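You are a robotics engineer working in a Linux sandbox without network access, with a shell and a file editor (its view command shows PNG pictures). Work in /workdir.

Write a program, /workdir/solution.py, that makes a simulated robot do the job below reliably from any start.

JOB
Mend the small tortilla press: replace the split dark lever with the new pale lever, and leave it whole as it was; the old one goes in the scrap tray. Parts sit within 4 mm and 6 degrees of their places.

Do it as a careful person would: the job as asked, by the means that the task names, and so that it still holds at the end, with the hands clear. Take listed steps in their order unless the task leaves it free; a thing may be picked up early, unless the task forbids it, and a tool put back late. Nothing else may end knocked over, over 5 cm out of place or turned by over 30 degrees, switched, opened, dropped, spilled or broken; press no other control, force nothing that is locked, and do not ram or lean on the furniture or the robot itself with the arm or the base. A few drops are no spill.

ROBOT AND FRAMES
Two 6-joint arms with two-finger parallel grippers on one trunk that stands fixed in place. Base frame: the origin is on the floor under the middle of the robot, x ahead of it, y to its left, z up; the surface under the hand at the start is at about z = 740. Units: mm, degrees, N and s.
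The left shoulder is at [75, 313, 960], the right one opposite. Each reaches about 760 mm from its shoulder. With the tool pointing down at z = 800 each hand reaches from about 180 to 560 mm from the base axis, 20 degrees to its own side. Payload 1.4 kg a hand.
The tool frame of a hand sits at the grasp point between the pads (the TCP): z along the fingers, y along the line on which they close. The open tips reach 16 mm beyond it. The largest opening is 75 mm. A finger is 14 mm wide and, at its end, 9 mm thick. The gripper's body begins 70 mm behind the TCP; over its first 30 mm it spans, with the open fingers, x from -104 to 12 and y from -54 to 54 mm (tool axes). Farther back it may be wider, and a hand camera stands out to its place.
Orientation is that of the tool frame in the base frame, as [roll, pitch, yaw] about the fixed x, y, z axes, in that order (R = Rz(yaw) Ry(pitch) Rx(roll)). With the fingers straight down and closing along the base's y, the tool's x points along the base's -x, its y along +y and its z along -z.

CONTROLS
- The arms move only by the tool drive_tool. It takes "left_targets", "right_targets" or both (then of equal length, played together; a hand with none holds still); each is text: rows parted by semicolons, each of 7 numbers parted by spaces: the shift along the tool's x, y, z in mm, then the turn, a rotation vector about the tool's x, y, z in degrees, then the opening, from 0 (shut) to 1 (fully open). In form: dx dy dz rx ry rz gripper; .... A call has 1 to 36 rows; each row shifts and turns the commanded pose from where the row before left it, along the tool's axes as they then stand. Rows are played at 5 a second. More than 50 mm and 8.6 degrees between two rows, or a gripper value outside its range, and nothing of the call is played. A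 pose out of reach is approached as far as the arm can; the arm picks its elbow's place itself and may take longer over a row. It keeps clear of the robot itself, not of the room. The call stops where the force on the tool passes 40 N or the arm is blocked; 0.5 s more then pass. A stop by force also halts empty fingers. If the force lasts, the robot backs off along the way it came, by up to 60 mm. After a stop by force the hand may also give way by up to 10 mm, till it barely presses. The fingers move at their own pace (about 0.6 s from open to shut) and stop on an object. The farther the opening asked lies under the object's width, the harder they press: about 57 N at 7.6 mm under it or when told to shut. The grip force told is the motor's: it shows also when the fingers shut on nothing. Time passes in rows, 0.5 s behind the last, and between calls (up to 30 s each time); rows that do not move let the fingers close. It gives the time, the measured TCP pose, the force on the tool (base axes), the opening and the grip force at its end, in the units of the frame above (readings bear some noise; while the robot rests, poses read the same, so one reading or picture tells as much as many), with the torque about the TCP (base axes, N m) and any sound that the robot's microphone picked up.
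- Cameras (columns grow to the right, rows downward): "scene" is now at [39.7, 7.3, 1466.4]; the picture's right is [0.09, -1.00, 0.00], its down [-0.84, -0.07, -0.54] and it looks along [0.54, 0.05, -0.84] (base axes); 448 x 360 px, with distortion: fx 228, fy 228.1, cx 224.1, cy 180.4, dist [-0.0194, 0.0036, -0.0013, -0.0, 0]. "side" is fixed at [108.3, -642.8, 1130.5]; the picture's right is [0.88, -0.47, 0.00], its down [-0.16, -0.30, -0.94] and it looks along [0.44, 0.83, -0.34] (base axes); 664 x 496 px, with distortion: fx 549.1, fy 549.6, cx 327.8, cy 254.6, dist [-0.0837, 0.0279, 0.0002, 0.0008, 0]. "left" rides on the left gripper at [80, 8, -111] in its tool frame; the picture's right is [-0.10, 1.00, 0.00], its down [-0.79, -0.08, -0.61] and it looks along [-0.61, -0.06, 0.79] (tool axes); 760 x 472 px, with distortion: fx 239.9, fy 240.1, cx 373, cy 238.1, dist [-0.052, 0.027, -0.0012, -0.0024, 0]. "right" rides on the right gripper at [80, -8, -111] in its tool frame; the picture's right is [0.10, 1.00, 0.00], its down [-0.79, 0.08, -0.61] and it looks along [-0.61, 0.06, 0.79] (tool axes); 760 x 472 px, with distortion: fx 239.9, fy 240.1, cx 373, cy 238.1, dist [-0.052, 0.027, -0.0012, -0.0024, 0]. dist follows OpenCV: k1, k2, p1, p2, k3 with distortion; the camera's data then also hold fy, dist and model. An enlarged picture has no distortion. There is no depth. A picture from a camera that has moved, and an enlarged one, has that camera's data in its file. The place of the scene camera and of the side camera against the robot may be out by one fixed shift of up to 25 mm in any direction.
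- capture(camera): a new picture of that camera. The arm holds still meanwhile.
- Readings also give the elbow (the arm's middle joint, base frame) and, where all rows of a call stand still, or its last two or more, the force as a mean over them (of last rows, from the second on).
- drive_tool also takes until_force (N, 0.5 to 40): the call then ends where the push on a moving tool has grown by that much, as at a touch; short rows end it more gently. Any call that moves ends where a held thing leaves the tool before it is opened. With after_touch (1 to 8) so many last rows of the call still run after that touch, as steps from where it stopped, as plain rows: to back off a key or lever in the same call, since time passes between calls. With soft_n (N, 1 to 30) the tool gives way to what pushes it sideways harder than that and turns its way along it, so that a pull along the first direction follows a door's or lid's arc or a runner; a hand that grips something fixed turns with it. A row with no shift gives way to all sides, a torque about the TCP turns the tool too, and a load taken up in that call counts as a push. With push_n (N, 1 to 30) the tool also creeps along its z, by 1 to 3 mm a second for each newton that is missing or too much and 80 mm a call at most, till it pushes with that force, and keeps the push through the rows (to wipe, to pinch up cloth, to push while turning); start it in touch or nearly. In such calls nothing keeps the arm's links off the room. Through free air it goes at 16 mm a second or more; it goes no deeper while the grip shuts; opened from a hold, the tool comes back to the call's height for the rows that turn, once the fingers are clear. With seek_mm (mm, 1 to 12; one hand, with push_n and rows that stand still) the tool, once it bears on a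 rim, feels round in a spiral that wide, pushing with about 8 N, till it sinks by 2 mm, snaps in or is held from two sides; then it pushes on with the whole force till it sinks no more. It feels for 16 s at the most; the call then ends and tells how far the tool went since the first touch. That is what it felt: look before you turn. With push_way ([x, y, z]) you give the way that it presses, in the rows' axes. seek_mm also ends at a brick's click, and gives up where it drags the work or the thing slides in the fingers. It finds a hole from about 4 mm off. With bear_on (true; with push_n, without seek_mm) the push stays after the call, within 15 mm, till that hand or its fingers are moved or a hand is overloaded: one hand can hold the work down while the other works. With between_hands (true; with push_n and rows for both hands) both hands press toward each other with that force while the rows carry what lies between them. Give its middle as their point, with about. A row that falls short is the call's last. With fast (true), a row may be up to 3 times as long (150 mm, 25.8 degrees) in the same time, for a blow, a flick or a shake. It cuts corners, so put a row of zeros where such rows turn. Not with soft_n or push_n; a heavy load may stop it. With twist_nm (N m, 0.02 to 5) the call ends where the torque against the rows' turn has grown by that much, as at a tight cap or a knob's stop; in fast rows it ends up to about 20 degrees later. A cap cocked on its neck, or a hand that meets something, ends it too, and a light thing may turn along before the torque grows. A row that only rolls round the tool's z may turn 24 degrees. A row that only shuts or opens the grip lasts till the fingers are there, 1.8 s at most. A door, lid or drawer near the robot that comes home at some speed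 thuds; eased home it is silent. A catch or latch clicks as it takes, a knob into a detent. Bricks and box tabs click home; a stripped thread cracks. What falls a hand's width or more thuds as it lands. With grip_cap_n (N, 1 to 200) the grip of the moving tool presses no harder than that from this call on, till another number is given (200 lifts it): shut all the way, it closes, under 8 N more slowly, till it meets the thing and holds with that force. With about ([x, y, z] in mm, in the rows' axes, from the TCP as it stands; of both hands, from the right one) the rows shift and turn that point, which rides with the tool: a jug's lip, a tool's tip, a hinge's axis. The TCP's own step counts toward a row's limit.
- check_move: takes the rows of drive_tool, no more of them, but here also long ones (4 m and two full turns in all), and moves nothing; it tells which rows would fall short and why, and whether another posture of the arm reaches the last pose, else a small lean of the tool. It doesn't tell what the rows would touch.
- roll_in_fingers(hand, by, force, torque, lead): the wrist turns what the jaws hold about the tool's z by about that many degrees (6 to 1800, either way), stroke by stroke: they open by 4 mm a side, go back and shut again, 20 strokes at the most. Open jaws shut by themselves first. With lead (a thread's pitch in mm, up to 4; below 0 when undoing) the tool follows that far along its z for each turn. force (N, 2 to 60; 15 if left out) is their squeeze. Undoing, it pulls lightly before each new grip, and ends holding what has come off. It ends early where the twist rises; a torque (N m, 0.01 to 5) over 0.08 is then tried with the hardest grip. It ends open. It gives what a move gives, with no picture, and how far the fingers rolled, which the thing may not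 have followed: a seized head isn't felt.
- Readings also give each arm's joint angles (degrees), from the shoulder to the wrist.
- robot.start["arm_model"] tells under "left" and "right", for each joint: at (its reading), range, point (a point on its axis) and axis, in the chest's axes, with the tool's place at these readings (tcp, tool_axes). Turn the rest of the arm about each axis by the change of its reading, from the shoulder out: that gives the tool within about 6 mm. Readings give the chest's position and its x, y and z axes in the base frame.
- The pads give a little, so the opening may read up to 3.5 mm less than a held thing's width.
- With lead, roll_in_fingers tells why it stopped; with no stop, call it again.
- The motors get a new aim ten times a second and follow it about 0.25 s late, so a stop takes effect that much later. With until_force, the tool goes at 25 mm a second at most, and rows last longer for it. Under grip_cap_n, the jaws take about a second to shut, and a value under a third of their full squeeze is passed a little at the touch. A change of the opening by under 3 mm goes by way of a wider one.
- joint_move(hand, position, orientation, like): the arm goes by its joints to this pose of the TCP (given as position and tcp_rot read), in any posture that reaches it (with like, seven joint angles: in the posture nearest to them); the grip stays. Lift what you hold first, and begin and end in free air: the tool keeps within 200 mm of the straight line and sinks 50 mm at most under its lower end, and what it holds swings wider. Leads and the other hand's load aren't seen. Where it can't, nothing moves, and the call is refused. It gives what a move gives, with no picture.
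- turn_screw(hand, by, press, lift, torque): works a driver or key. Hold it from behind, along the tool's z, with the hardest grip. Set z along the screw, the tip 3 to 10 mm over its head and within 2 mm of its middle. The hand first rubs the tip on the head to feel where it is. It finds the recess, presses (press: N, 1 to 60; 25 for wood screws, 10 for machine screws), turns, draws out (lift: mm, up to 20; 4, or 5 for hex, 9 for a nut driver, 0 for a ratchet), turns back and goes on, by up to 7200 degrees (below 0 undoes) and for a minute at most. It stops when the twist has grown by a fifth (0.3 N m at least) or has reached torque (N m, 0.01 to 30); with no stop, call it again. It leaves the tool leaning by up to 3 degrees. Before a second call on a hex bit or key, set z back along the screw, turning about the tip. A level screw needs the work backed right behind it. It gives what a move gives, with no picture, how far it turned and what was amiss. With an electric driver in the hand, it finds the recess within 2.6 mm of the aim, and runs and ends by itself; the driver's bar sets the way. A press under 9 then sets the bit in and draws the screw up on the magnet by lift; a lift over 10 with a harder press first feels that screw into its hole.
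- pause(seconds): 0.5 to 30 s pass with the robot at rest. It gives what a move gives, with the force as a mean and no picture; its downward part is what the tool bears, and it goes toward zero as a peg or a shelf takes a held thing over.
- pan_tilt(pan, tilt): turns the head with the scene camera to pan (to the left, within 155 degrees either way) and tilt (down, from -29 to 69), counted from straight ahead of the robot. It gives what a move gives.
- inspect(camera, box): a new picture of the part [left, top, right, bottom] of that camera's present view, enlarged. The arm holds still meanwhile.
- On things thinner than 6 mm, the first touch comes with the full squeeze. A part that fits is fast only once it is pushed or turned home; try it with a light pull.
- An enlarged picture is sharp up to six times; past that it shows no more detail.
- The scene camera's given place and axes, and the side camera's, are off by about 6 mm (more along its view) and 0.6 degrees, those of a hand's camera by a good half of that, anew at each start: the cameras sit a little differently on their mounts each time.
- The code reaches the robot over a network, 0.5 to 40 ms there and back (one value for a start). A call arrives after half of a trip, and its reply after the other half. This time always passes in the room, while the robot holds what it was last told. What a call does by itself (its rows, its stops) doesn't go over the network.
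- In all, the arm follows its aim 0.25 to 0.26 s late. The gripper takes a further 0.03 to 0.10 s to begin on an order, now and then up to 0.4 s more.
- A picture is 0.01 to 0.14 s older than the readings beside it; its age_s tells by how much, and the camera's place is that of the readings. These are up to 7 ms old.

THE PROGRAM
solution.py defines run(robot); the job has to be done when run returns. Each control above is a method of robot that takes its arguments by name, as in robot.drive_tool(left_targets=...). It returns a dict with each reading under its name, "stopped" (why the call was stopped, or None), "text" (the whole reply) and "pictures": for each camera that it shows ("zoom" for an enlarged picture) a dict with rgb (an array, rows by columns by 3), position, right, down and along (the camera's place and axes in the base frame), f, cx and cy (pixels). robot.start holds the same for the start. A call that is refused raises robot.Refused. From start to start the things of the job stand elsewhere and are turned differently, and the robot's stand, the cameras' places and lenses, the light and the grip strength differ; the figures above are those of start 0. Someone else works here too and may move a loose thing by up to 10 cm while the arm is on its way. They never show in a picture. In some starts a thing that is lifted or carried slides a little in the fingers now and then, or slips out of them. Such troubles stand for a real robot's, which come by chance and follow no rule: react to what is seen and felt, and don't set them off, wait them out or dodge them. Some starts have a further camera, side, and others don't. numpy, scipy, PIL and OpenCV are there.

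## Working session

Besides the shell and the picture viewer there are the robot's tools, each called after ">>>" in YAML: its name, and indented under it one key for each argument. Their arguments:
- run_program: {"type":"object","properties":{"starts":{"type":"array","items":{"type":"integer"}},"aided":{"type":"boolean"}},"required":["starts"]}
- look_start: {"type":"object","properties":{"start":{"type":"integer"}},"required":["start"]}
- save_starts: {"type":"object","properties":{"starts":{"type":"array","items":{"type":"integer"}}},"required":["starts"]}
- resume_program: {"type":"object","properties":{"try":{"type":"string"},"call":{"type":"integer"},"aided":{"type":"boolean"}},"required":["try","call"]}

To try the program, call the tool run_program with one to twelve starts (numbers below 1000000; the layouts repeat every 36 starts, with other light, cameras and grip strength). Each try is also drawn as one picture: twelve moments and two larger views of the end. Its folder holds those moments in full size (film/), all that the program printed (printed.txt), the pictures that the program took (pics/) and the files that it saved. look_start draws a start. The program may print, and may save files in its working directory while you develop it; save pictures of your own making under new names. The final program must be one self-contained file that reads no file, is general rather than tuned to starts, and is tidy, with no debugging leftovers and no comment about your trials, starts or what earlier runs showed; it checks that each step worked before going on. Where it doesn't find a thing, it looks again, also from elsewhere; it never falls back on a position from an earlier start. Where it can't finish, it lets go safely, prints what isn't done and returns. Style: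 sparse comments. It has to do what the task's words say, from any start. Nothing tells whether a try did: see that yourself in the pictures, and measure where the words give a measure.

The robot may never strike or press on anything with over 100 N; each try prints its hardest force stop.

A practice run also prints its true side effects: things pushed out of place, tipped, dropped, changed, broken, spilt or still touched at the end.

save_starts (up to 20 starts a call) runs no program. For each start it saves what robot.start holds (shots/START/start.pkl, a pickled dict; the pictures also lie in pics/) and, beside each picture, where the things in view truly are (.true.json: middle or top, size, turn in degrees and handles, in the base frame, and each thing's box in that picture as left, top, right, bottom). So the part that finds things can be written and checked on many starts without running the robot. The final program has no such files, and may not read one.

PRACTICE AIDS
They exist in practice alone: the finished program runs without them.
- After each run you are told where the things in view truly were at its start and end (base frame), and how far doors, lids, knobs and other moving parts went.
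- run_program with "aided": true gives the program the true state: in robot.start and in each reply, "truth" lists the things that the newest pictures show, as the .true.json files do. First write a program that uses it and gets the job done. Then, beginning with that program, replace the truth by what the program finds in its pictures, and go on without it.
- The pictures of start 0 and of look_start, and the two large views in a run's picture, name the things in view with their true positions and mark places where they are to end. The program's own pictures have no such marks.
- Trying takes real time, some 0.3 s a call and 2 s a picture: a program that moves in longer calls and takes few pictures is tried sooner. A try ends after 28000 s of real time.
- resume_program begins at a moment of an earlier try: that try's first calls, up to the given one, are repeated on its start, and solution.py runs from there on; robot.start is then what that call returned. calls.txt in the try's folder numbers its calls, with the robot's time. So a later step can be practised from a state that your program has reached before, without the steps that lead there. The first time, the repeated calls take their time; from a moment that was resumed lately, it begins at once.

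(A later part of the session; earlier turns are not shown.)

```bash
cd /workdir/dev; wc -l *.py; cat mk.sh; cat geo.py kin.py shapes.py
```

```text
   173 arm.py
    30 arm0.py
    29 ba.py
     8 build.py
    75 dbg.py
    25 e1.py
    37 e2.py
    33 e3.py
    26 e4.py
    45 e5.py
    28 fing.py
    29 fing2.py
    55 geo.py
   316 job.py
    43 kin.py
    25 kin0.py
    47 kin1.py
    51 model0.py
    10 mont.py
    95 plan.py
   110 room.py
   115 shapes.py
     2 sides.py
    26 t1.py
    23 t10.py
    35 t11.py
    16 t12.py
    28 t13.py
    27 t14.py
    28 t2.py
    12 t3.py
    15 t4.py
     8 t5.py
    25 t6.py
    16 t7.py
     9 t8.py
    23 t9.py
     9 truth.py
    85 vis0.py
   249 vision.py
  2041 total
cd /workdir/dev; python3 build.py geo.py kin.py shapes.py vision.py arm.py room.py plan.py job.py $@ && cd .. && python3 -c "import solution"
import cv2
import numpy as np
from scipy.spatial.transform import Rotation

X, Y, Z = np.eye(3)
ORIGIN = np.zeros(3)


# ---------------------------------------------------------------- frames

def frame(p=ORIGIN, R=np.eye(3)):
    T = np.zeros(np.broadcast_shapes(np.shape(p)[:-1], R.shape[:-2]) + (4, 4))
    T[..., :3, :3], T[..., :3, 3], T[..., 3, 3] = R, p, 1
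    return T


def turn(vector):
    v = np.asarray(vector, float)
    return Rotation.from_rotvec(v.reshape(-1, 3), degrees=True).as_matrix().reshape(v.shape + (3,))


def about(axis, angle, p=ORIGIN):
    return frame(p, turn(np.multiply.outer(angle, axis)))


def turn_of(R):
    return Rotation.from_matrix(R[:3, :3]).as_rotvec(degrees=True)


def inv(T):
    return frame(-T[:3, :3].T @ T[:3, 3], T[:3, :3].T)


def apply(T, points):
    return np.asarray(points, float) @ T[:3, :3].T + T[:3, 3]


def spread(poses, points):
    return np.asarray(points, float) @ poses[..., :3, :3].swapaxes(-1, -2) + poses[..., None, :3, 3]


def unit(v):
    return v / (np.linalg.norm(v, axis=-1, keepdims=True) + 1e-12)


def norm(v):
    return float(np.linalg.norm(v))


def heading(v):
    return float(np.degrees(np.arctan2(v[1], v[0])))


def wrap(angle):
    return (angle + 180) % 360 - 180
from geo import *


# ---------------------------------------------------------------- arm geometry

BASE = {"left": np.array([60.0, 300.0, 960.0]), "right": np.array([60.0, -300.0, 960.0])}
WRIST = np.array([-44.0, 0.0, -166.3])
UPPER, FORE, FORE_BEND, LINK5, SHOULDER_OUT = 264.0, 252.24, 13.76, 74.0, 20.0
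LOW = np.array([-145.0, -88.0, 16.0, -88.0, -88.0, -118.0])
HIGH = np.array([145.0, 118.0, 175.0, 88.0, 88.0, 118.0])


def wrist_angles(swing, T):
    """Dip of the wrist link, wrist yaw and roll, in radians."""
    c, s = np.cos(swing)[..., None], np.sin(swing)[..., None]
    ahead, aside = c * T[..., 0, :3] + s * T[..., 1, :3], c * T[..., 1, :3] - s * T[..., 0, :3]
    return (np.arctan2(-T[..., 2, 2], ahead[..., 2]), np.arcsin(np.clip(aside[..., 2], -1, 1)),
            np.arctan2(aside[..., 0], aside[..., 1]))


def joints(hand, T):
    """Swing, shoulder, elbow, wrist pitch, wrist yaw and roll for tool poses; NaN out of reach."""
    w = T[..., :3, :3] @ WRIST + T[..., :3, 3] - BASE[hand]
    swing = np.arctan2(w[..., 1], w[..., 0])
    dip, yaw, roll = wrist_angles(swing, T)
    out, up = np.hypot(w[..., 0], w[..., 1]) - SHOULDER_OUT - LINK5 * np.cos(dip), w[..., 2] + LINK5 * np.sin(dip)
    cos_bend = (out * out + up * up - UPPER ** 2 - FORE ** 2) / (2 * UPPER * FORE)
    bend = np.arccos(np.where(np.abs(cos_bend) < 1.005, np.clip(cos_bend, -1, 1), np.nan))
    shoulder = np.arctan2(out, up) - np.arctan2(FORE * np.sin(bend), UPPER + FORE * cos_bend)
    elbow = bend + np.radians(FORE_BEND)
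    return wrap(np.degrees(np.stack([swing, shoulder, elbow, dip + np.pi / 2 - shoulder - elbow, yaw, roll], -1)))


def tool_at(hand, q):
    swing, shoulder, elbow, pitch, yaw, roll = np.moveaxis(q, -1, 0)
    return (about(Z, swing, BASE[hand]) @ about(Y, shoulder, X * SHOULDER_OUT)
            @ about(Y, elbow - 90 - FORE_BEND, Z * UPPER) @ about(Y, pitch + FORE_BEND, X * FORE)
            @ about(Z, yaw, X * LINK5) @ about(Y, 90) @ about(Z, roll) @ frame(-WRIST))


def grip(at, toward, pitch=0.0):
    """Tool pose with the fingers down and their webs toward a heading, then leaned to point that way."""
    return frame(at, turn(Z * toward) @ turn(-Y * pitch) @ np.diag([-1.0, 1.0, -1.0]))
from geo import *


# ---------------------------------------------------------------- shapes
# An edge sample is a row: point, tangent, the normals of its two faces, rounding radius.

def spaced(a, b, step):
    n = max(3, int((b - a) / step))
    return a + (b - a) * (np.arange(n) + 0.5) / n


class Box:
    def __init__(self, x, y, z, rounding=3.4):
        self.lo, self.hi = np.array([x, y, z], float).T
        self.rounding = rounding

    def edges(self, step):
        lo, hi, axes, rows = self.lo + self.rounding, self.hi - self.rounding, np.eye(3), []
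        for a, b, c in ((0, 1, 2), (1, 2, 0), (2, 0, 1)):
            for sb, at_b in ((-1, lo[b]), (1, hi[b])):
                for sc, at_c in ((-1, lo[c]), (1, hi[c])):
                    rows += [[*(s * axes[a] + at_b * axes[b] + at_c * axes[c]), *axes[a], *sb * axes[b],
                              *sc * axes[c], self.rounding] for s in spaced(lo[a], hi[a], step)]
        return rows

    def hides(self, eye, points):
        d, inset = points - eye + 1e-7, 0.3 * self.rounding
        t0, t1 = (self.lo + inset - eye) / d, (self.hi - inset - eye) / d
        near, far = np.minimum(t0, t1).max(1), np.maximum(t0, t1).min(1)
        return (near < far) & (near < 1) & (far > 0)

    def distance(self, points):
        return np.linalg.norm(points - np.clip(points, self.lo, self.hi), axis=-1)


class Rod:
    def __init__(self, axis, span, radius, rounding):
        self.axis, self.span, self.radius, self.rounding = axis, span, radius, rounding

    def edges(self, step):
        t, u, w = np.roll(np.eye(3), -self.axis, axis=0)
        a, b = self.span[0] + self.rounding, self.span[1] - self.rounding
        rows = [[*s * t, *t, *n1, *n2, self.radius]
                for s in spaced(a, b, step) for n1, n2 in ((u, w), (w, -u), (-u, -w), (-w, u))]
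        for angle in spaced(0, 2 * np.pi, 0.6 * step / self.radius):
            radial = np.cos(angle) * u + np.sin(angle) * w
            rows += [[*(s * t + radial * (self.radius - self.rounding)), *np.cross(t, radial), *radial, *side * t,
                      self.rounding] for s, side in ((a, -1), (b, 1))]
        return rows

    def hides(self, eye, points):
        d, across = points - eye + 1e-7, [i for i in range(3) if i != self.axis]
        a, b = (d[:, across] ** 2).sum(1), d[:, across] @ eye[across]
        root = np.sqrt(np.maximum(b * b - a * (eye[across] @ eye[across] - (self.radius - 0.3) ** 2), 0))
        t0, t1 = ((s - eye[self.axis]) / d[:, self.axis] for s in (self.span[0] + 0.5, self.span[1] - 0.5))
        near, far = np.maximum((-b - root) / a, np.minimum(t0, t1)), np.minimum((root - b) / a, np.maximum(t0, t1))
        return (near < far) & (near < 1) & (far > 0)

    def distance(self, points):
        along, off = points[..., self.axis], np.linalg.norm(np.delete(points, self.axis, -1), axis=-1)
        return np.hypot(along - np.clip(along, *self.span), np.maximum(off - self.radius, 0))


class Body:
    def __init__(self, shapes, step):
        self.shapes = shapes
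        parts = [np.array(s.edges(step)) for s in shapes]
        self.edges = np.vstack(parts)
        self.owner = np.concatenate([np.full(len(p), i) for i, p in enumerate(parts)])
        lo, hi = self.edges[:, :3].min(0) - 3, self.edges[:, :3].max(0) + 3
        self.middle, self.corners = (lo + hi) / 2, np.stack(np.meshgrid(*zip(lo, hi)), -1).reshape(-1, 3)
        some = self.edges[np.linspace(0, len(self.edges) - 1, 60).astype(int)]
        self.inside = some[:, :3] - 3 * (some[:, 6:9] + some[:, 9:12])
        lo, hi, level = lo - 20, hi + 20, self.middle[2]
        self.around = np.array([[x, y, level] for x in spaced(lo[0], hi[0], 30) for y in (lo[1], hi[1])]
                               + [[x, y, level] for x in (lo[0], hi[0]) for y in spaced(lo[1], hi[1], 30)])

    def hides(self, eye, points):
        return np.any([s.hides(eye, points) for s in self.shapes], axis=0)

    def distance(self, points):
        return np.min([s.distance(points) for s in self.shapes], axis=0)

    def outline(self, eye):
        """Points, tangents and outward normals of the contours seen from eye."""
        p, t, n1, n2, r = np.split(self.edges, [3, 6, 9, 12], axis=1)
        keep = ((p - eye) * n1).sum(1) * ((p - eye) * n2).sum(1) < 0
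        p, t, out, r, owner = p[keep], t[keep], (n1 + n2)[keep], r[keep], self.owner[keep]
        n = unit(np.cross(t, p - eye))
        n *= np.sign((n * out).sum(1, keepdims=True))
        p = p + r * n
        seen = ~np.any([s.hides(eye, p + 0.5 * n) & (owner != i) for i, s in enumerate(self.shapes)], axis=0)
        return p[seen], t[seen], n[seen]


# Press, lever and pin share one frame when assembled: the origin is the pivot,
# x runs to the lever's handle, y is the way the pin goes in, z is up.
PIVOT_HEIGHT = 98.0
PRESS = Body([Box((-22, 262), (-82, -50), (-98, -84)), Box((-22, 262), (50, 82), (-98, -84)),
              Box((27, 197), (-85, 85), (-84, -58.5)), Box((27, 197), (-85, 85), (-56.5, -32)),
              Box((94, 130), (-74, 74), (-33, -14)), Box((98.5, 125.5), (-114.5, -80), (-50.6, -35.8)),
              Box((-20, 20), (-65, 65), (-84, -58)),
              Box((-17, 17), (-33, -15), (-60, 17.7)), Box((-17, 17), (15, 33), (-60, 17.7))], 4)
LEVER = Body([Box((-16, 205), (-14, 14), (-14, 14), 3.1), Rod(0, (196, 287), 11.8, 5.5)], 4)
LEVER_SPINE = np.outer(np.linspace(-4, 275, 15), X)
BALANCE = 121.0
PIN = Body([Rod(1, (-57.5, -33.5), 12, 3.2), Rod(1, (-36, 40), 4.5, 2.5)], 2)
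TRAY = Body([Box((-180, 180), (-52.5, 52.5), (0, 4), 1.2)]
            + [Box((-180, 180), (side - 1.5, side + 1.5), (0, 35), 1.2) for side in (-51, 51)]
            + [Box((side - 1.5, side + 1.5), (-52.5, 52.5), (0, 35), 1.2) for side in (-178.5, 178.5)], 6)
TABLE = 740.0
BODIES = {"press": PRESS, "old": LEVER, "new": LEVER, "pin": PIN, "tray": TRAY,
          "leaflet": Body([Box((0, 150), (-210, 210), (-30, 297))], 100),
          "table": Body([Box((0, 1000), (-800, 800), (0, TABLE))], 300),
          "robot": Body([Box((-200, 157), (-600, 600), (0, 858))], 300)}
```

```bash
cd /workdir/dev; cat vision.py arm.py
```

```text
from shapes import *


# ---------------------------------------------------------------- pictures

FINGER_OUTLINE = np.array([[-29.7, 0, -18], [-18.5, 0, 0], [-10.3, 0, 10], [-4.4, 0, 16], [8.2, 0, 16],
                           [5, 3.8, 15], [6, 4.9, 4], [7, 6, -8], [7, 10.3, -20], [7, 14.8, -30]])
FINGER_HULL = np.vstack([FINGER_OUTLINE, [[-60, 0, -50], [8, 22, -45], [8, 23, -68], [8, 0, -68]]])
PALM_HULL = np.array([[x, y, z] for x, z in ((-30, -50), (8, -70), (5, -110), (-15, -170)) for y in (-50, 50)])

# Colours as log(red / green), log(green / blue) and log(green), each less the table's.
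COLOURS = {"table": (0, -0.04, -0.25), "new": (-0.07, -0.41, 0.1), "old": (-0.02, -0.52, -0.65),
           "press": (0.15, -0.35, -0.6), "tray": (-0.23, -0.74, -0.4), "pin": (0.8, -0.58, -0.85),
           "leaflet": (-0.2, -0.7, 0.45)}
COLOUR_SPREAD = np.array([0.07, 0.1, 0.35], np.float32)


def camera_pose(picture):
    u, _, v = np.linalg.svd(np.column_stack([picture["right"], picture["down"], picture["along"]]))
    return frame(picture["position"], u @ v)


def colour_of(rgb, dark=3):
    red, green, blue = cv2.split(np.log(cv2.GaussianBlur(rgb.astype(np.float32), (0, 0), 0.8) + dark))
    return np.dstack([red - green, green - blue, green])


def table_colour(picture):
    colour = colour_of(picture["rgb"])
    yellow = colour[..., 1] - np.abs(colour[..., 0] - 0.28)
    return np.median(colour[yellow >= 0.75 * np.percentile(yellow, 98)], axis=0)


class Lens:
    def __init__(self, picture, pose):
        self.pose, self.dist = pose, picture.get("dist")
        self.focus = np.array([picture["f"], picture.get("fy", picture["f"])])
        self.centre = np.array([picture["cx"], picture["cy"]])
        self.size = np.array(picture["rgb"].shape[1::-1])

    def project(self, points):
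        local = apply(inv(self.pose), points)
        q = np.clip(local[..., :2] / np.maximum(local[..., 2:], 1), -4, 4)
        if self.dist is not None:
            k1, k2, p1, p2, _ = self.dist
            x, y = q[..., 0], q[..., 1]
            r2 = np.minimum(x * x + y * y, 4)
            k = 1 + k1 * r2 + k2 * r2 * r2
            q = np.stack([x * k + 2 * p1 * x * y + p2 * (r2 + 2 * x * x),
                          y * k + 2 * p2 * x * y + p1 * (r2 + 2 * y * y)], -1)
        return q * self.focus + self.centre

    def scale(self, point):
        return self.focus[0] / max(apply(inv(self.pose), point)[2], 30)

    def box(self, points, margin):
        """The part of the picture to enlarge so that it shows the points."""
        pixels = np.clip(self.project(points), 0, self.size)
        pad = margin * self.scale(np.mean(points, 0))
        lo, hi = pixels.min(0) - pad, pixels.max(0) + pad
        half = self.size / 2 * np.clip(((hi - lo) / self.size).max(), 1 / 6, 0.95)
        middle = np.clip((lo + hi) / 2, half, self.size - half)
        return [int(round(v)) for v in (*(middle - half), *(middle + half))]


class View(Lens):
    def __init__(self, picture, pose, table):
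        super().__init__(picture, pose)
        self.rgb = picture["rgb"]
        self.tones = colour_of(self.rgb, 12) * np.float32([1, 0.7, 0.35])
        colour = colour_of(self.rgb) - table
        odds = {name: (1 + (((colour - np.float32(c)) / COLOUR_SPREAD) ** 2).sum(2) / 6) ** -5
                for name, c in COLOURS.items()}
        total = sum(odds.values()) + 1e-4
        self.odds = {name: np.float32(o / total) for name, o in odds.items()}
        self.hidden = np.zeros(self.rgb.shape[:2], np.uint8)

    def sample(self, image, pixels):
        at = pixels.reshape(len(pixels), -1, 2).astype(np.float32)
        got = [cv2.remap(image, at[i:i + 30000], None, cv2.INTER_LINEAR, borderMode=cv2.BORDER_REPLICATE)
               for i in range(0, len(at), 30000)]
        return np.concatenate(got).reshape(pixels.shape[:-1] + image.shape[2:])

    def shows(self, pixels):
        return ((pixels > 3) & (pixels < self.size - 4)).all(-1) & (self.sample(self.hidden, pixels) == 0)

    def odds_at(self, name, points):
        pixels = self.project(points)
        return self.sample(self.odds[name], pixels) * self.shows(pixels)

    def hide(self, points, margin=1):
        corners = cv2.convexHull(self.project(points).astype(np.int32))
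        cv2.fillConvexPoly(self.hidden, corners, 255)
        cv2.polylines(self.hidden, [corners], True, 255, margin)

    def hide_gripper(self, tool, width):
        for hull in [(FINGER_HULL + Y * width / 2) * [1, side, 1] for side in (-1, 1)] + [PALM_HULL]:
            self.hide(apply(tool, hull), int(self.focus[0] * 0.025) + 1)

    def across(self, points, tangents, outward=None):
        pixels = self.project(points)
        normals = unit(self.project(points + 0.3 * tangents) - pixels)[:, ::-1] * [1, -1]
        if outward is not None:
            normals *= np.sign(((self.project(points + 0.3 * outward) - pixels) * normals).sum(1, keepdims=True))
        return pixels, normals

    def edge_near(self, pixels, normals, reach, name=None):
        """Offset along each normal to the clearest edge close by, and that edge's contrast."""
        k = np.arange(-reach - 1, reach + 2)
        line = pixels[:, None] + k[None, :, None] * normals[:, None]
        side = (normals[:, ::-1] * [1, -1])[:, None]
        profile = sum(self.sample(self.tones, line + s * side) for s in (-1.5, 0, 1.5)) / 3
        slope, k = np.linalg.norm(profile[:, 2:] - profile[:, :-2], axis=2), k[1:-1]
        peak = (slope[:, 1:-1] >= slope[:, 2:]) & (slope[:, 1:-1] >= slope[:, :-2])
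        merit = slope[:, 1:-1] * peak * np.exp(-0.8 * (k[1:-1] / reach) ** 2)
        if name:
            inner, outer = (self.sample(self.odds[name], line[:, 2:-2] + s * normals[:, None]) for s in (-3, 3))
            merit *= (0.15 + inner) * (1.3 - outer)
        rows, best = np.arange(len(pixels)), merit.argmax(1) + 1
        before, top, after = (slope[rows, best + i] for i in (-1, 0, 1))
        fine = np.clip(0.5 * (before - after) / (before - 2 * top + after - 1e-9), -1, 1)
        return k[best] + fine, top * (merit.max(1) > 0)

    def contour(self, name, T, others):
        eye = self.pose[:3, 3]
        p, t, n = BODIES[name].outline(apply(inv(T), eye))
        p, t, n = apply(T, p), t @ T[:3, :3].T, n @ T[:3, :3].T
        keep = self.shows(self.project(p)) if len(p) else np.zeros(0, bool)
        for other, at in others.items():
            if other != name:
                keep &= ~BODIES[other].hides(apply(inv(at), eye), apply(inv(at), p + 0.5 * n))
        return p[keep], t[keep], n[keep]


def nudge(T, centre, x):
    return T @ frame(centre + x[..., :3], turn(x[..., 3:])) @ frame(-centre)


def solve_step(J, offsets, contrast, reach, prior, so_far):
    step = np.zeros(J.shape[1])
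    for _ in range(5):
        weight = np.clip(contrast / 0.08, 0, 1) / (1 + ((offsets - J @ step) / (0.3 * reach)) ** 2) ** 2
        step = np.linalg.solve(J.T @ (J * weight[:, None]) + np.diag(prior + 0.02 * reach),
                               J.T @ (weight * offsets) - prior * so_far)
    return step


def fair_weights(T, tangents):
    """Lets a long body's few cross edges count nearly as much as its sides."""
    lengthwise = np.abs(tangents @ T[:3, 0]) > 0.9
    return np.where(lengthwise, 0.6 / max(lengthwise.sum(), 4), 0.4 / max((~lengthwise).sum(), 4))


def refine(view, name, T, doubt, others, reaches=(6, 4, 2.5, 1.5, 1, 1), centre=None):
    """Fits a thing's contours to the picture's edges. doubt: mm and degrees along its own axes.

    Gives the pose and the share of its contour that lies on edges."""
    centre = BODIES[name].middle if centre is None else centre
    prior, x, share = 12 / np.maximum(doubt, 1e-3) ** 2, np.zeros(6), 0.0
    for reach in reaches:
        now = nudge(T, centre, x)
        p, t, n = view.contour(name, now, others)
        if len(p) < 12:
            return T, 0.0
        scale = view.scale(p.mean(0))
        reach = int(np.clip(round(reach * scale), 3, 40))
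        pixels, normals = view.across(p, t, n)
        offsets, contrast = view.edge_near(pixels, normals, reach, name)
        moved = view.project(spread(nudge(T, centre, x + 0.01 * np.eye(6)), apply(inv(now), p)))
        J = ((moved - pixels) * normals).sum(2).T / 0.01
        step = solve_step(J, offsets, contrast, reach, prior, x)
        x += step
        on_edge = np.clip(contrast / 0.05, 0, 1) * np.exp(-((offsets - J @ step) / (1 + 0.3 * scale)) ** 2)
        share = on_edge @ fair_weights(now, t)
    return nudge(T, centre, x), float(share)


def best_apart(score, points, apart, count):
    found = []
    for _ in range(count):
        found.append(score.argmax())
        score = np.where(np.linalg.norm(points - points[found[-1]], axis=2).mean(1) < apart, -9, score)
    return found


def sweep(view, name, T, poses, others, count):
    """The few among poses near T whose contours best follow the picture's edges and colours."""
    p, t, n = view.contour(name, T, others)
    if len(p) < 12:
        return [T]
    p, t, n = (a[::1 + len(p) // 160] for a in (p, t, n))
    _, normals = view.across(p, t, n)
    blur = max(1.0, 1.2 * view.scale(p.mean(0)))
    soft = cv2.GaussianBlur(np.dstack([view.tones, view.odds[name]]), (0, 0), blur)
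    moved = spread(poses, apply(inv(T), p))
    pixels = view.project(moved)
    step = view.sample(soft, pixels - 1.5 * blur * normals) - view.sample(soft, pixels + 1.5 * blur * normals)
    fit = np.minimum(np.linalg.norm(step[..., :3], axis=2) / 0.15, 1) + 1.5 * step[..., 3]
    return poses[best_apart((fit * view.shows(pixels)) @ fair_weights(T, t), moved, 6, count)]


def grid(*spans):
    """All offsets with x, y, z, roll, pitch, yaw each within (limit, step), or 0."""
    axes = [np.arange(-(s[0] // s[1]), s[0] // s[1] + 1) * s[1] if s else [0.0] for s in spans]
    return np.stack(np.meshgrid(*axes), -1).reshape(-1, 6).astype(float)


def colour_match(view, name, poses):
    """How well the thing, at each pose, covers its colour and stands out from what is around it."""
    means = []
    for points in (BODIES[name].inside, BODIES[name].around):
        pixels = view.project(spread(poses, points))
        seen = view.shows(pixels)
        means.append((view.sample(view.odds[name], pixels) * seen).sum(1) / np.maximum(seen.sum(1), 0.4 * len(points)))
    return means[0] - 0.7 * means[1]


def locate(view, name, T, offsets, doubt, others, count=3, centre=None):
    centre = BODIES[name].middle if centre is None else centre
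    starts = sweep(view, name, T, nudge(T, centre, offsets), others, count)
    fits = [refine(view, name, start, doubt, others, centre=centre) for start in starts]
    match = colour_match(view, name, np.array([fit[0] for fit in fits]))
    return fits[np.argmax([fit[1] for fit in fits] + match)]


def search(view, name, spots, count):
    """Likely poses of a thing that lies level with its middle on one of the spots."""
    body, likely = BODIES[name], view.odds_at(name, spots)
    spots = spots[np.argsort(-likely)[:int(np.clip((likely > 0.4).sum(), 1, 900))]]
    poses = (about(Z, np.arange(0, 360, 6.0), spots[:, None]) @ frame(-body.middle)).reshape(-1, 4, 4)
    score = np.concatenate([colour_match(view, name, part) for part in np.array_split(poses, 10)])
    return poses[best_apart(score, spread(poses, body.corners), 25, count)]


def mount_error(view, width):
    """How far a hand camera sits from its nominal mount, from the outline of the fingers it sees."""
    corners = [(FINGER_OUTLINE + Y * width / 2) * [1, side, 1] for side in (-1, 1)]
    p = np.vstack([c[:-1] + u * np.diff(c, axis=0) for c in corners for u in (0.15, 0.4, 0.6, 0.85)])
    t = np.vstack([unit(np.diff(c, axis=0)) for c in corners for _ in range(4)])
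    scale, fits = view.scale(ORIGIN), []
    for x in grid((8, 4), (6, 3), (5, 5), 0, 0, 0)[:, :3]:
        for reach in (4, 3, 2, 1.2, 0.8, 0.8):
            reach = max(3, round(reach * scale))
            pixels, normals = view.across(p - x, t)
            offsets, contrast = view.edge_near(pixels, normals, reach)
            J = ((view.project(p - x - 0.01 * np.eye(3)[:, None]) - pixels) * normals).sum(2).T / 0.01
            x = x + solve_step(J, offsets, contrast, reach, np.full(3, 0.02), x)
        fits.append((x, np.mean(np.clip(contrast / 0.05, 0, 1) * np.exp(-(offsets / (0.6 + 0.2 * scale)) ** 2))))
    return max(fits, key=lambda fit: fit[1])
from kin import *
from vision import *


# ---------------------------------------------------------------- arms

OPEN = 75.0
JOINT_LEVER = np.array([7.0, 7.5, 5.0, 4.2, 3.0, 1.2])  # mm at the fingers for one degree
JOINT_PACE = np.array([1.3, 1.3, 1.0, 1.0, 1.0, 0.7])


class Trouble(Exception):
    pass


def gripper_balls(width):
    """Balls (x, y, z, radius) that fill the gripper, the two fingertips first."""
    finger = np.array([[0, 4, 10, 7], [-25, 8, -5, 8], [-42, 9, -24, 13], [0, 7, -14, 9], [-6, 10, -46, 15],
                       [-58, 8, -52, 15]]) + [0, width / 2, 0, 0]
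    half = np.vstack([finger, [[x, 36, -88, 23] for x in (-86, -46, -6)]])
    both = np.stack([half, half * [1, -1, 1, 1]], 1).reshape(-1, 4)
    return np.vstack([both, [[45, 0, -108, 16], [84, 0, -117, 24], [-44, 0, -145, 42]]])


class Arm:
    """Poses are true ones, in the room. The wrist's bias and a shift carry the readings over to them."""

    def __init__(self, robot, hand):
        self.robot, self.hand = robot, hand
        self.note(robot.start)
        self.aim, self.opening = self.read, OPEN
        self.bias, self.shift = np.zeros(6), np.zeros(3)
        self.lens = robot.start["pictures"][hand]
        self.mount = inv(self.read) @ camera_pose(self.lens)
        self.drag = np.ones((2, 6))
        self.table_colour = None
        self.load, self.hold = None, None

    def note(self, reply):
        self.read = frame(reply[self.hand + "_position"],
                          Rotation.from_euler("xyz", reply[self.hand + "_tcp_rot"], degrees=True).as_matrix())
        self.q = joints(self.hand, self.read)
        self.width = reply[self.hand + "_gripper_width"]

    def pose_at(self, q):
        return frame(self.shift) @ tool_at(self.hand, q + self.bias)

    @property
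    def pose(self):
        return self.pose_at(self.q)

    def learn_pose(self, T):
        dip, yaw, roll = np.degrees(wrist_angles(np.radians(self.q[0]), T))
        self.bias[3:] = wrap([dip + 90 - self.q[1] - self.q[2], yaw, roll] - self.q[3:])
        self.shift = self.shift + T[:3, 3] - self.pose[:3, 3]

    def joints_for(self, T):
        return joints(self.hand, frame(-self.shift) @ T) - self.bias

    def leeway(self, T):
        """Degrees left to the nearest joint limit; negative out of reach."""
        q = self.joints_for(T)
        return np.nan_to_num(np.minimum(q - LOW, HIGH - q).min(-1), nan=-99.0)

    def friction(self, q, way):
        """How far each joint's aim must lead for it to move that way."""
        reach = norm(apply(tool_at(self.hand, q), WRIST)[:2] - BASE[self.hand][:2])
        usual = np.array([0.42, max(0.5, 0.0036 * reach - 0.1), 1.08, 1.25, 1.0, 0.8])
        return way * usual * np.where(way > 0, self.drag[0], self.drag[1])

    def send(self, aims, hold=0, **options):
        rows = []
        for q in aims:
            T = tool_at(self.hand, np.clip(q, LOW, HIGH))
            whole = inv(self.aim) @ T
            for left in range(int(max(norm(whole[:3, 3]) / 45, norm(turn_of(whole)) / 8)) + 1, 0, -1):
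                step = inv(self.aim) @ T
                rows.append(np.round(np.r_[step[:3, 3], turn_of(step)] / left, 3))
                self.aim = self.aim @ frame(rows[-1][:3], turn(rows[-1][3:]))
        rows += [np.zeros(6)] * hold
        for i in range(0, len(rows), 36):
            text = ";".join(" ".join(f"{v:.3f}" for v in (*row, self.opening / OPEN)) for row in rows[i:i + 36])
            reply = self.robot.drive_tool(**{self.hand + "_targets": text}, **options)
            self.note(reply)
            self.reply = reply
            if reply["stopped"] or any("out of reach" in key for key in reply):
                self.aim = self.read
                raise Trouble(f"the {self.hand} arm fell short: {reply['stopped'] or 'out of reach'}")

    def follow(self, path, hold=1, **options):
        """Runs through joint positions with each aim leading by its joint's friction."""
        if np.isnan(path).any():
            raise Trouble(f"a move is out of the {self.hand} hand's reach")
        start = anchor = self.q
        way, aims = np.zeros(6), []
        for i, q in enumerate(path):
            ahead = path[min(i + 2, len(path) - 1)] - anchor
            moving = np.abs(ahead) * JOINT_LEVER > 0.35
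            way = np.where(moving, np.sign(ahead), way)
            anchor = np.where(moving, q, anchor)
            aims.append(q + self.friction(q, way))
        self.send(aims, hold, **options)
        lead = self.friction(path[-1], way)
        for j in np.flatnonzero(way):
            gain = (path[-1, j] - self.q[j]) / lead[j]
            if abs(self.q[j] - start[j]) < 0.06:
                gain = max(gain, 0.2)
            side = int(way[j] < 0)
            self.drag[side, j] = np.clip(self.drag[side, j] * (1 + 0.6 * np.clip(gain, -0.4, 0.4)), 0.3, 2.2)

    def glide(self, *poses, step=12.0, **options):
        """Straight lines from pose to pose."""
        path = []
        for a, b in zip((self.pose,) + poses, poses):
            shift, spin = b[:3, 3] - a[:3, 3], turn_of(inv(a) @ b)
            n = int(max(norm(shift), 4 * norm(spin)) / step) + 1
            s = np.arange(1, n + 1)[:, None] / n
            path.extend(self.joints_for(frame(a[:3, 3] + shift * s, a[:3, :3] @ turn(spin * s))))
        self.follow(np.array(path), **options)

    def swing(self, corners, step=4.0):
        """Straight lines in the joints from corner to corner."""
        path = []
        for a, b in zip([self.q, *corners], corners):
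            n = int(np.ceil(np.abs((b - a) * JOINT_PACE).max() / step))
            path.extend(np.linspace(a, b, n + 1)[1:])
        self.follow(np.array(path + [corners[-1]]), hold=2)

    def miss(self, T):
        D = inv(self.pose) @ T
        return max(norm(D[:3, 3]), 1.5 * norm(turn_of(D)))

    def settle(self, T, within=0.8, tries=6):
        for _ in range(tries):
            if self.miss(T) < within:
                break
            self.glide(T, step=4.0)
        self.relax()

    def relax(self):
        self.send([self.q])

    def fingers(self, opening, **options):
        self.opening = opening
        self.send([], hold=3, **options)

    def balls(self):
        balls = gripper_balls(self.opening if self.load is None else self.width)
        if self.load is None:
            return balls
        return np.vstack([balls, np.c_[apply(self.hold, LEVER_SPINE), np.full(len(LEVER_SPINE), 16)]])

    def look(self, points=None, margin=12.0):
        """A picture from the hand, enlarged onto the points if some are given."""
        camera = self.pose @ self.mount
        if points is None:
            picture = self.robot.capture(camera=self.hand)["pictures"][self.hand]
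        else:
            box = Lens(self.lens, camera).box(points, margin)
            picture = self.robot.inspect(camera=self.hand, box=box)["pictures"]["zoom"]
        if self.table_colour is None:
            self.table_colour = table_colour(picture)
        view = View(picture, camera, self.table_colour)
        view.hide_gripper(self.pose, self.width)
        return view

    def learn_mount(self):
        box = Lens(self.lens, self.mount).box(np.vstack([FINGER_OUTLINE + Y * s * self.width / 2 for s in (-1, 1)]), 18)
        picture = self.robot.inspect(camera=self.hand, box=box)["pictures"]["zoom"]
        error, share = mount_error(View(picture, self.mount, ORIGIN), self.width)
        if share < 0.5:
            raise Trouble(f"the {self.hand} camera doesn't show its fingers")
        self.mount = frame(error) @ self.mount
```

```bash
cd /workdir/dev; cat room.py plan.py
```

```text
from arm import *


# ---------------------------------------------------------------- the room

WORDS = {"press": "press", "tray": "scrap tray", "old": "dark lever", "new": "pale lever", "pin": "pin"}
HEIGHT = {"press": TABLE + PIVOT_HEIGHT, "tray": TABLE, "old": TABLE + 14, "new": TABLE + 14}
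REGION = np.stack(np.meshgrid(np.arange(150.0, 800, 5), np.arange(-460.0, 440, 5), [TABLE], indexing="ij"), -1)[:, :, 0]


def levelled(name, T, height, eye):
    """The pose laid level at that height, with its middle on the same line of sight."""
    middle = BODIES[name].middle
    ray = apply(T, middle) - eye
    return about(Z, heading(T[:, 0]), eye + ray * (height + middle[2] - eye[2]) / ray[2]) @ frame(-middle)


class Room:
    """Where things are, as last seen."""

    def __init__(self, robot):
        self.robot = robot
        self.at = {"robot": frame(), "table": frame()}
        robot.pan_tilt(pan=0, tilt=60)
        self.lens = self.table_colour = self.top = None

    def things(self):
        return {name: T for name, T in self.at.items() if name in WORDS}

    def clearance(self, poses, balls, without=()):
        points = spread(poses, balls[:, :3])
        gaps = [BODIES[name].distance(apply(inv(T), points)) for name, T in self.at.items() if name not in without]
        return (np.min(gaps, 0) - balls[:, 3]).min(-1)

    def inside_table(self, points):
        """How far each point is within the table's edge."""
        inward = unit(np.roll(self.top, -1, 0) - self.top)[:, ::-1] * [-1, 1]
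        return ((points[..., None, :2] - self.top) * inward).sum(-1).min(-1)

    def on_press(self, name):
        return inv(self.at["press"]) @ self.at[name]

    def in_slot(self, name):
        return name in self.at and bool((np.abs(self.on_press(name)[:3, 3]) < [25, 8, 15]).all())

    def in_tray(self, name):
        ends = apply(inv(self.at["tray"]) @ self.at[name], LEVER_SPINE[[0, -1]])
        return bool((np.abs(ends) < [178, 50, 32]).all())

    def move(self, name, T):
        if name == "press" and name in self.at:
            for rider in ["pin"] + [lever for lever in ("old", "new") if self.in_slot(lever)]:
                self.at[rider] = T @ self.on_press(rider)
        self.at[name] = T

    def look(self, points, margin):
        if self.lens is None:
            self.lens = self.robot.capture(camera="scene")["pictures"]["scene"]
        box = Lens(self.lens, camera_pose(self.lens)).box(points, margin)
        picture = self.robot.inspect(camera="scene", box=box)["pictures"]["zoom"]
        if self.table_colour is None:
            self.table_colour = table_colour(picture)
        return View(picture, camera_pose(picture), self.table_colour)

    def find_table(self, view):
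        bare = cv2.morphologyEx(np.uint8(view.odds_at("table", REGION) > 0.6), cv2.MORPH_OPEN, np.ones((3, 3))) > 0
        wide = bare.sum(1) > 44
        if not wide.any():
            raise Trouble("the table isn't to be seen")
        bare[:wide.argmax()] = False
        self.top = cv2.convexHull(REGION[bare][:, :2].astype(np.float32))[:, 0].astype(float)
        white = (view.odds_at("leaflet", REGION) > 0.7) & (self.inside_table(REGION) > 15)
        white = cv2.morphologyEx(np.uint8(white), cv2.MORPH_OPEN, np.ones((1, 25))) > 0
        foot = REGION[white.argmax(0), np.arange(white.shape[1]), :2][white.any(0)]
        if len(foot) > 30:
            dx, dy, x, y = cv2.fitLine(foot.astype(np.float32), cv2.DIST_L1, 0, 0.01, 0.01)[:, 0]
            middle = (foot[0, 1] + foot[-1, 1]) / 2
            self.at["leaflet"] = (about(Z, -np.degrees(np.arctan(dx / dy)), (x + (middle - y) * dx / dy, middle, TABLE))
                                  @ about(Y, 25))

    def hunt(self, view, name, near=None):
        """Looks for a thing anywhere on the table, or within reach of a pose."""
        middle = BODIES[name].middle
        spots = REGION[::2, ::2].reshape(-1, 3) + Z * (HEIGHT[name] + middle[2] - TABLE)
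        spots = spots[self.inside_table(spots) > 0]
        if near is not None:
            spots = spots[np.linalg.norm(spots - apply(near, middle), axis=1) < 150]
        fits = []
        for T in search(view, name, spots, 6):
            others = {"old": T, "pin": T} if name == "press" else {n: at for n, at in self.things().items() if n == "press"}
            T, share = locate(view, name, T, grid((12, 3), (9, 3), 0, 0, 0, (4, 2)), [15, 15, 10, 0.5, 0.5, 4], others, 1)
            fits.append((T, share, colour_match(view, name, T[None])[0]))
        T, share, match = max(fits, key=lambda fit: fit[1] + fit[2])
        if share < 0.4 or match < 0.35:
            raise Trouble(f"the {WORDS[name]} isn't to be seen")
        return levelled(name, T, HEIGHT[name], view.pose[:3, 3])

    def survey(self):
        view = self.look(REGION[[0, 0, -1, -1], [0, -1, 0, -1]] + X * 10, 0)
        if self.top is None:
            self.find_table(view)
        view.hide([[x, y, TABLE] for x in (0, self.top[:, 0].min()) for y in (-700, 700)])
        self.move("press", self.hunt(view, "press"))
        self.at.setdefault("pin", self.at["press"])
        self.at["tray"] = self.hunt(view, "tray")
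        for name in ("old", "new"):
            if view.odds_at(name, apply(self.at["press"], LEVER_SPINE + Z * 10)).mean() < 0.5:
                self.at[name] = self.hunt(view, name)
            elif not self.in_slot(name):
                self.at[name] = self.at["press"]
from room import *


# ---------------------------------------------------------------- planning

def lever_grips():
    """Tool poses in the lever's frame, and what each costs."""
    poses, costs = [], []
    for x in (62, 80, 120, 160):
        for toward in (0, 180):
            for pitch in (0, 10, 17, 24, 30, 35, 40, 45):
                T = grip((x, 0, 8), toward, pitch)
                if LEVER.distance(apply(T, [84, 0, -117])) > 29:
                    poses.append(T)
                    costs.append(abs(x - BALANCE) / 50 + abs(pitch - 20) / 40 + max(pitch - 30, 0) / 8)
    return np.array(poses), np.array(costs)


GRIPS, GRIP_COST = lever_grips()
SHOWS_HOLE_END = GRIPS[:, 0, 3] < 70
AJAR = 54.0


def grip_costs(room, arm, name, places):
    """For each place of the lever and each grip, how awkward it is; infinite where it can't be done."""
    tools = places[:, None] @ GRIPS
    leeway = np.minimum(arm.leeway(tools), arm.leeway(frame(Z * 40) @ tools) + 4)
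    gap = np.zeros(leeway.shape)
    gap[leeway > 6] = room.clearance(tools[leeway > 6], gripper_balls(AJAR), (name, "table"))
    cost = GRIP_COST + np.maximum(22 - leeway, 0) ** 2 / 60 + np.maximum(16 - gap, 0) ** 2 / 100
    return np.where((leeway > 6) & (gap > 2), cost, np.inf)


def free_places(room, name):
    """Places on the table where the lever could be laid, and how cramped each is."""
    spots = REGION[::3, ::4].reshape(-1, 3) + Z * 14
    spots = spots[(room.inside_table(spots) > 30) & (room.clearance(frame(spots), np.zeros((1, 4)), (name, "table")) > 26)]
    places = (about(Z, np.arange(0, 360, 10.0), spots[:, None]) @ frame(-X * BALANCE)).reshape(-1, 4, 4)
    support = room.inside_table(spread(places, LEVER_SPINE[[2, 10]])).min(1)
    places, support = places[support > 16], support[support > 16]
    column = np.vstack([np.c_[LEVER_SPINE + Z * up, np.full(len(LEVER_SPINE), 14)] for up in (0, 42, 84)])
    gap = room.clearance(places, column, (name, "table"))
    cramped = np.maximum(45 - gap, 0) ** 2 / 250 + np.maximum(45 - support, 0) ** 2 / 300
    return places[gap > 12], cramped[gap > 12]


def plan_move(room, arms, name, goals, extra):
    """The arm, grip and place for the lever's next move: to a goal, or to where a new grip can take it there."""
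    take = np.array([grip_costs(room, arm, name, room.at[name][None]) for arm in arms])
    give = np.array([grip_costs(room, arm, name, goals) + extra for arm in arms])
    cost, places = take + give, goals
    if cost.min() > 5:
        stops, cramped = free_places(room, name)
        there = np.array([grip_costs(room, arm, name, stops) for arm in arms])
        onward = (there + give.min(1, keepdims=True)).min((0, 2))
        way = np.linalg.norm(spread(stops, LEVER_SPINE) - apply(room.at[name], LEVER_SPINE), axis=2).mean(1)
        cost = np.concatenate([cost, take + there + (onward + cramped + way / 300 + 2)[:, None]], 1)
        places = np.concatenate([goals, stops])
    if not np.isfinite(cost.min()):
        raise Trouble(f"no way found to move the {WORDS[name]}")
    a, p, g = np.unravel_index(cost.argmin(), cost.shape)
    return arms[a], GRIPS[g], places[p], p < len(goals)


def inward(arm, T):
    return unit((BASE[arm.hand] - T[:3, 3]) * [1, 1, 0])


def vantage(room, arm, T, back, up):
    """The reachable, clear pose nearest to T drawn back toward its camera's side and raised."""
    changes = grid((60, 20), (60, 20), (45, 15), 0, 0, 0)[:, :3]
    changes = changes[(changes[:, 1] >= 0) & (changes[:, 2] >= -0.35 * up)]
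    poses = frame((changes + [back, 0, up]) @ [unit(T[:3, 0] * [1, 1, 0]), inward(arm, T), Z]) @ T
    cost = (np.linalg.norm(changes * [1, 1.5, 1], axis=1) + 30 * np.maximum(6 - arm.leeway(poses), 0)
            + 20 * np.maximum(12 - room.clearance(poses, arm.balls()), 0))
    return poses[cost.argmin()]


def route(room, arm, goal):
    """Joint positions to pass so that the gripper and its load keep clear of things."""
    def detours(T):
        q = arm.joints_for(frame([up * Z + back * inward(arm, T) for up in (0, 30, 70, 120) for back in (0, 50, 120)]) @ T)
        return q[((q > LOW + 1) & (q < HIGH - 1)).all(1)]

    end = arm.joints_for(goal)
    if np.isnan(end).any():
        raise Trouble(f"a place is out of the {arm.hand} hand's reach")
    ways = np.array([[arm.q, a, b, end] for a in [arm.q, *detours(arm.pose)] for b in [end, *detours(goal)]])
    samples = np.concatenate([np.linspace(ways[:, i], ways[:, i + 1], n, axis=1) for i, n in enumerate((6, 22, 6))], 1)
    gaps = room.clearance(arm.pose_at(samples), arm.balls())
    steps = np.abs(np.diff(samples, axis=1) * JOINT_PACE).max(2)
    best = (steps * (1 + np.maximum(28 - gaps[:, 1:], 0) ** 2 / 40 + 100 * (gaps[:, 1:] < 2))).sum(1).argmin()
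    if gaps[best].min() < min(2, gaps[best, 0] - 1, gaps[best, -1] - 1):
        raise Trouble(f"no clear way for the {arm.hand} hand")
    return ways[best, 1:]
```

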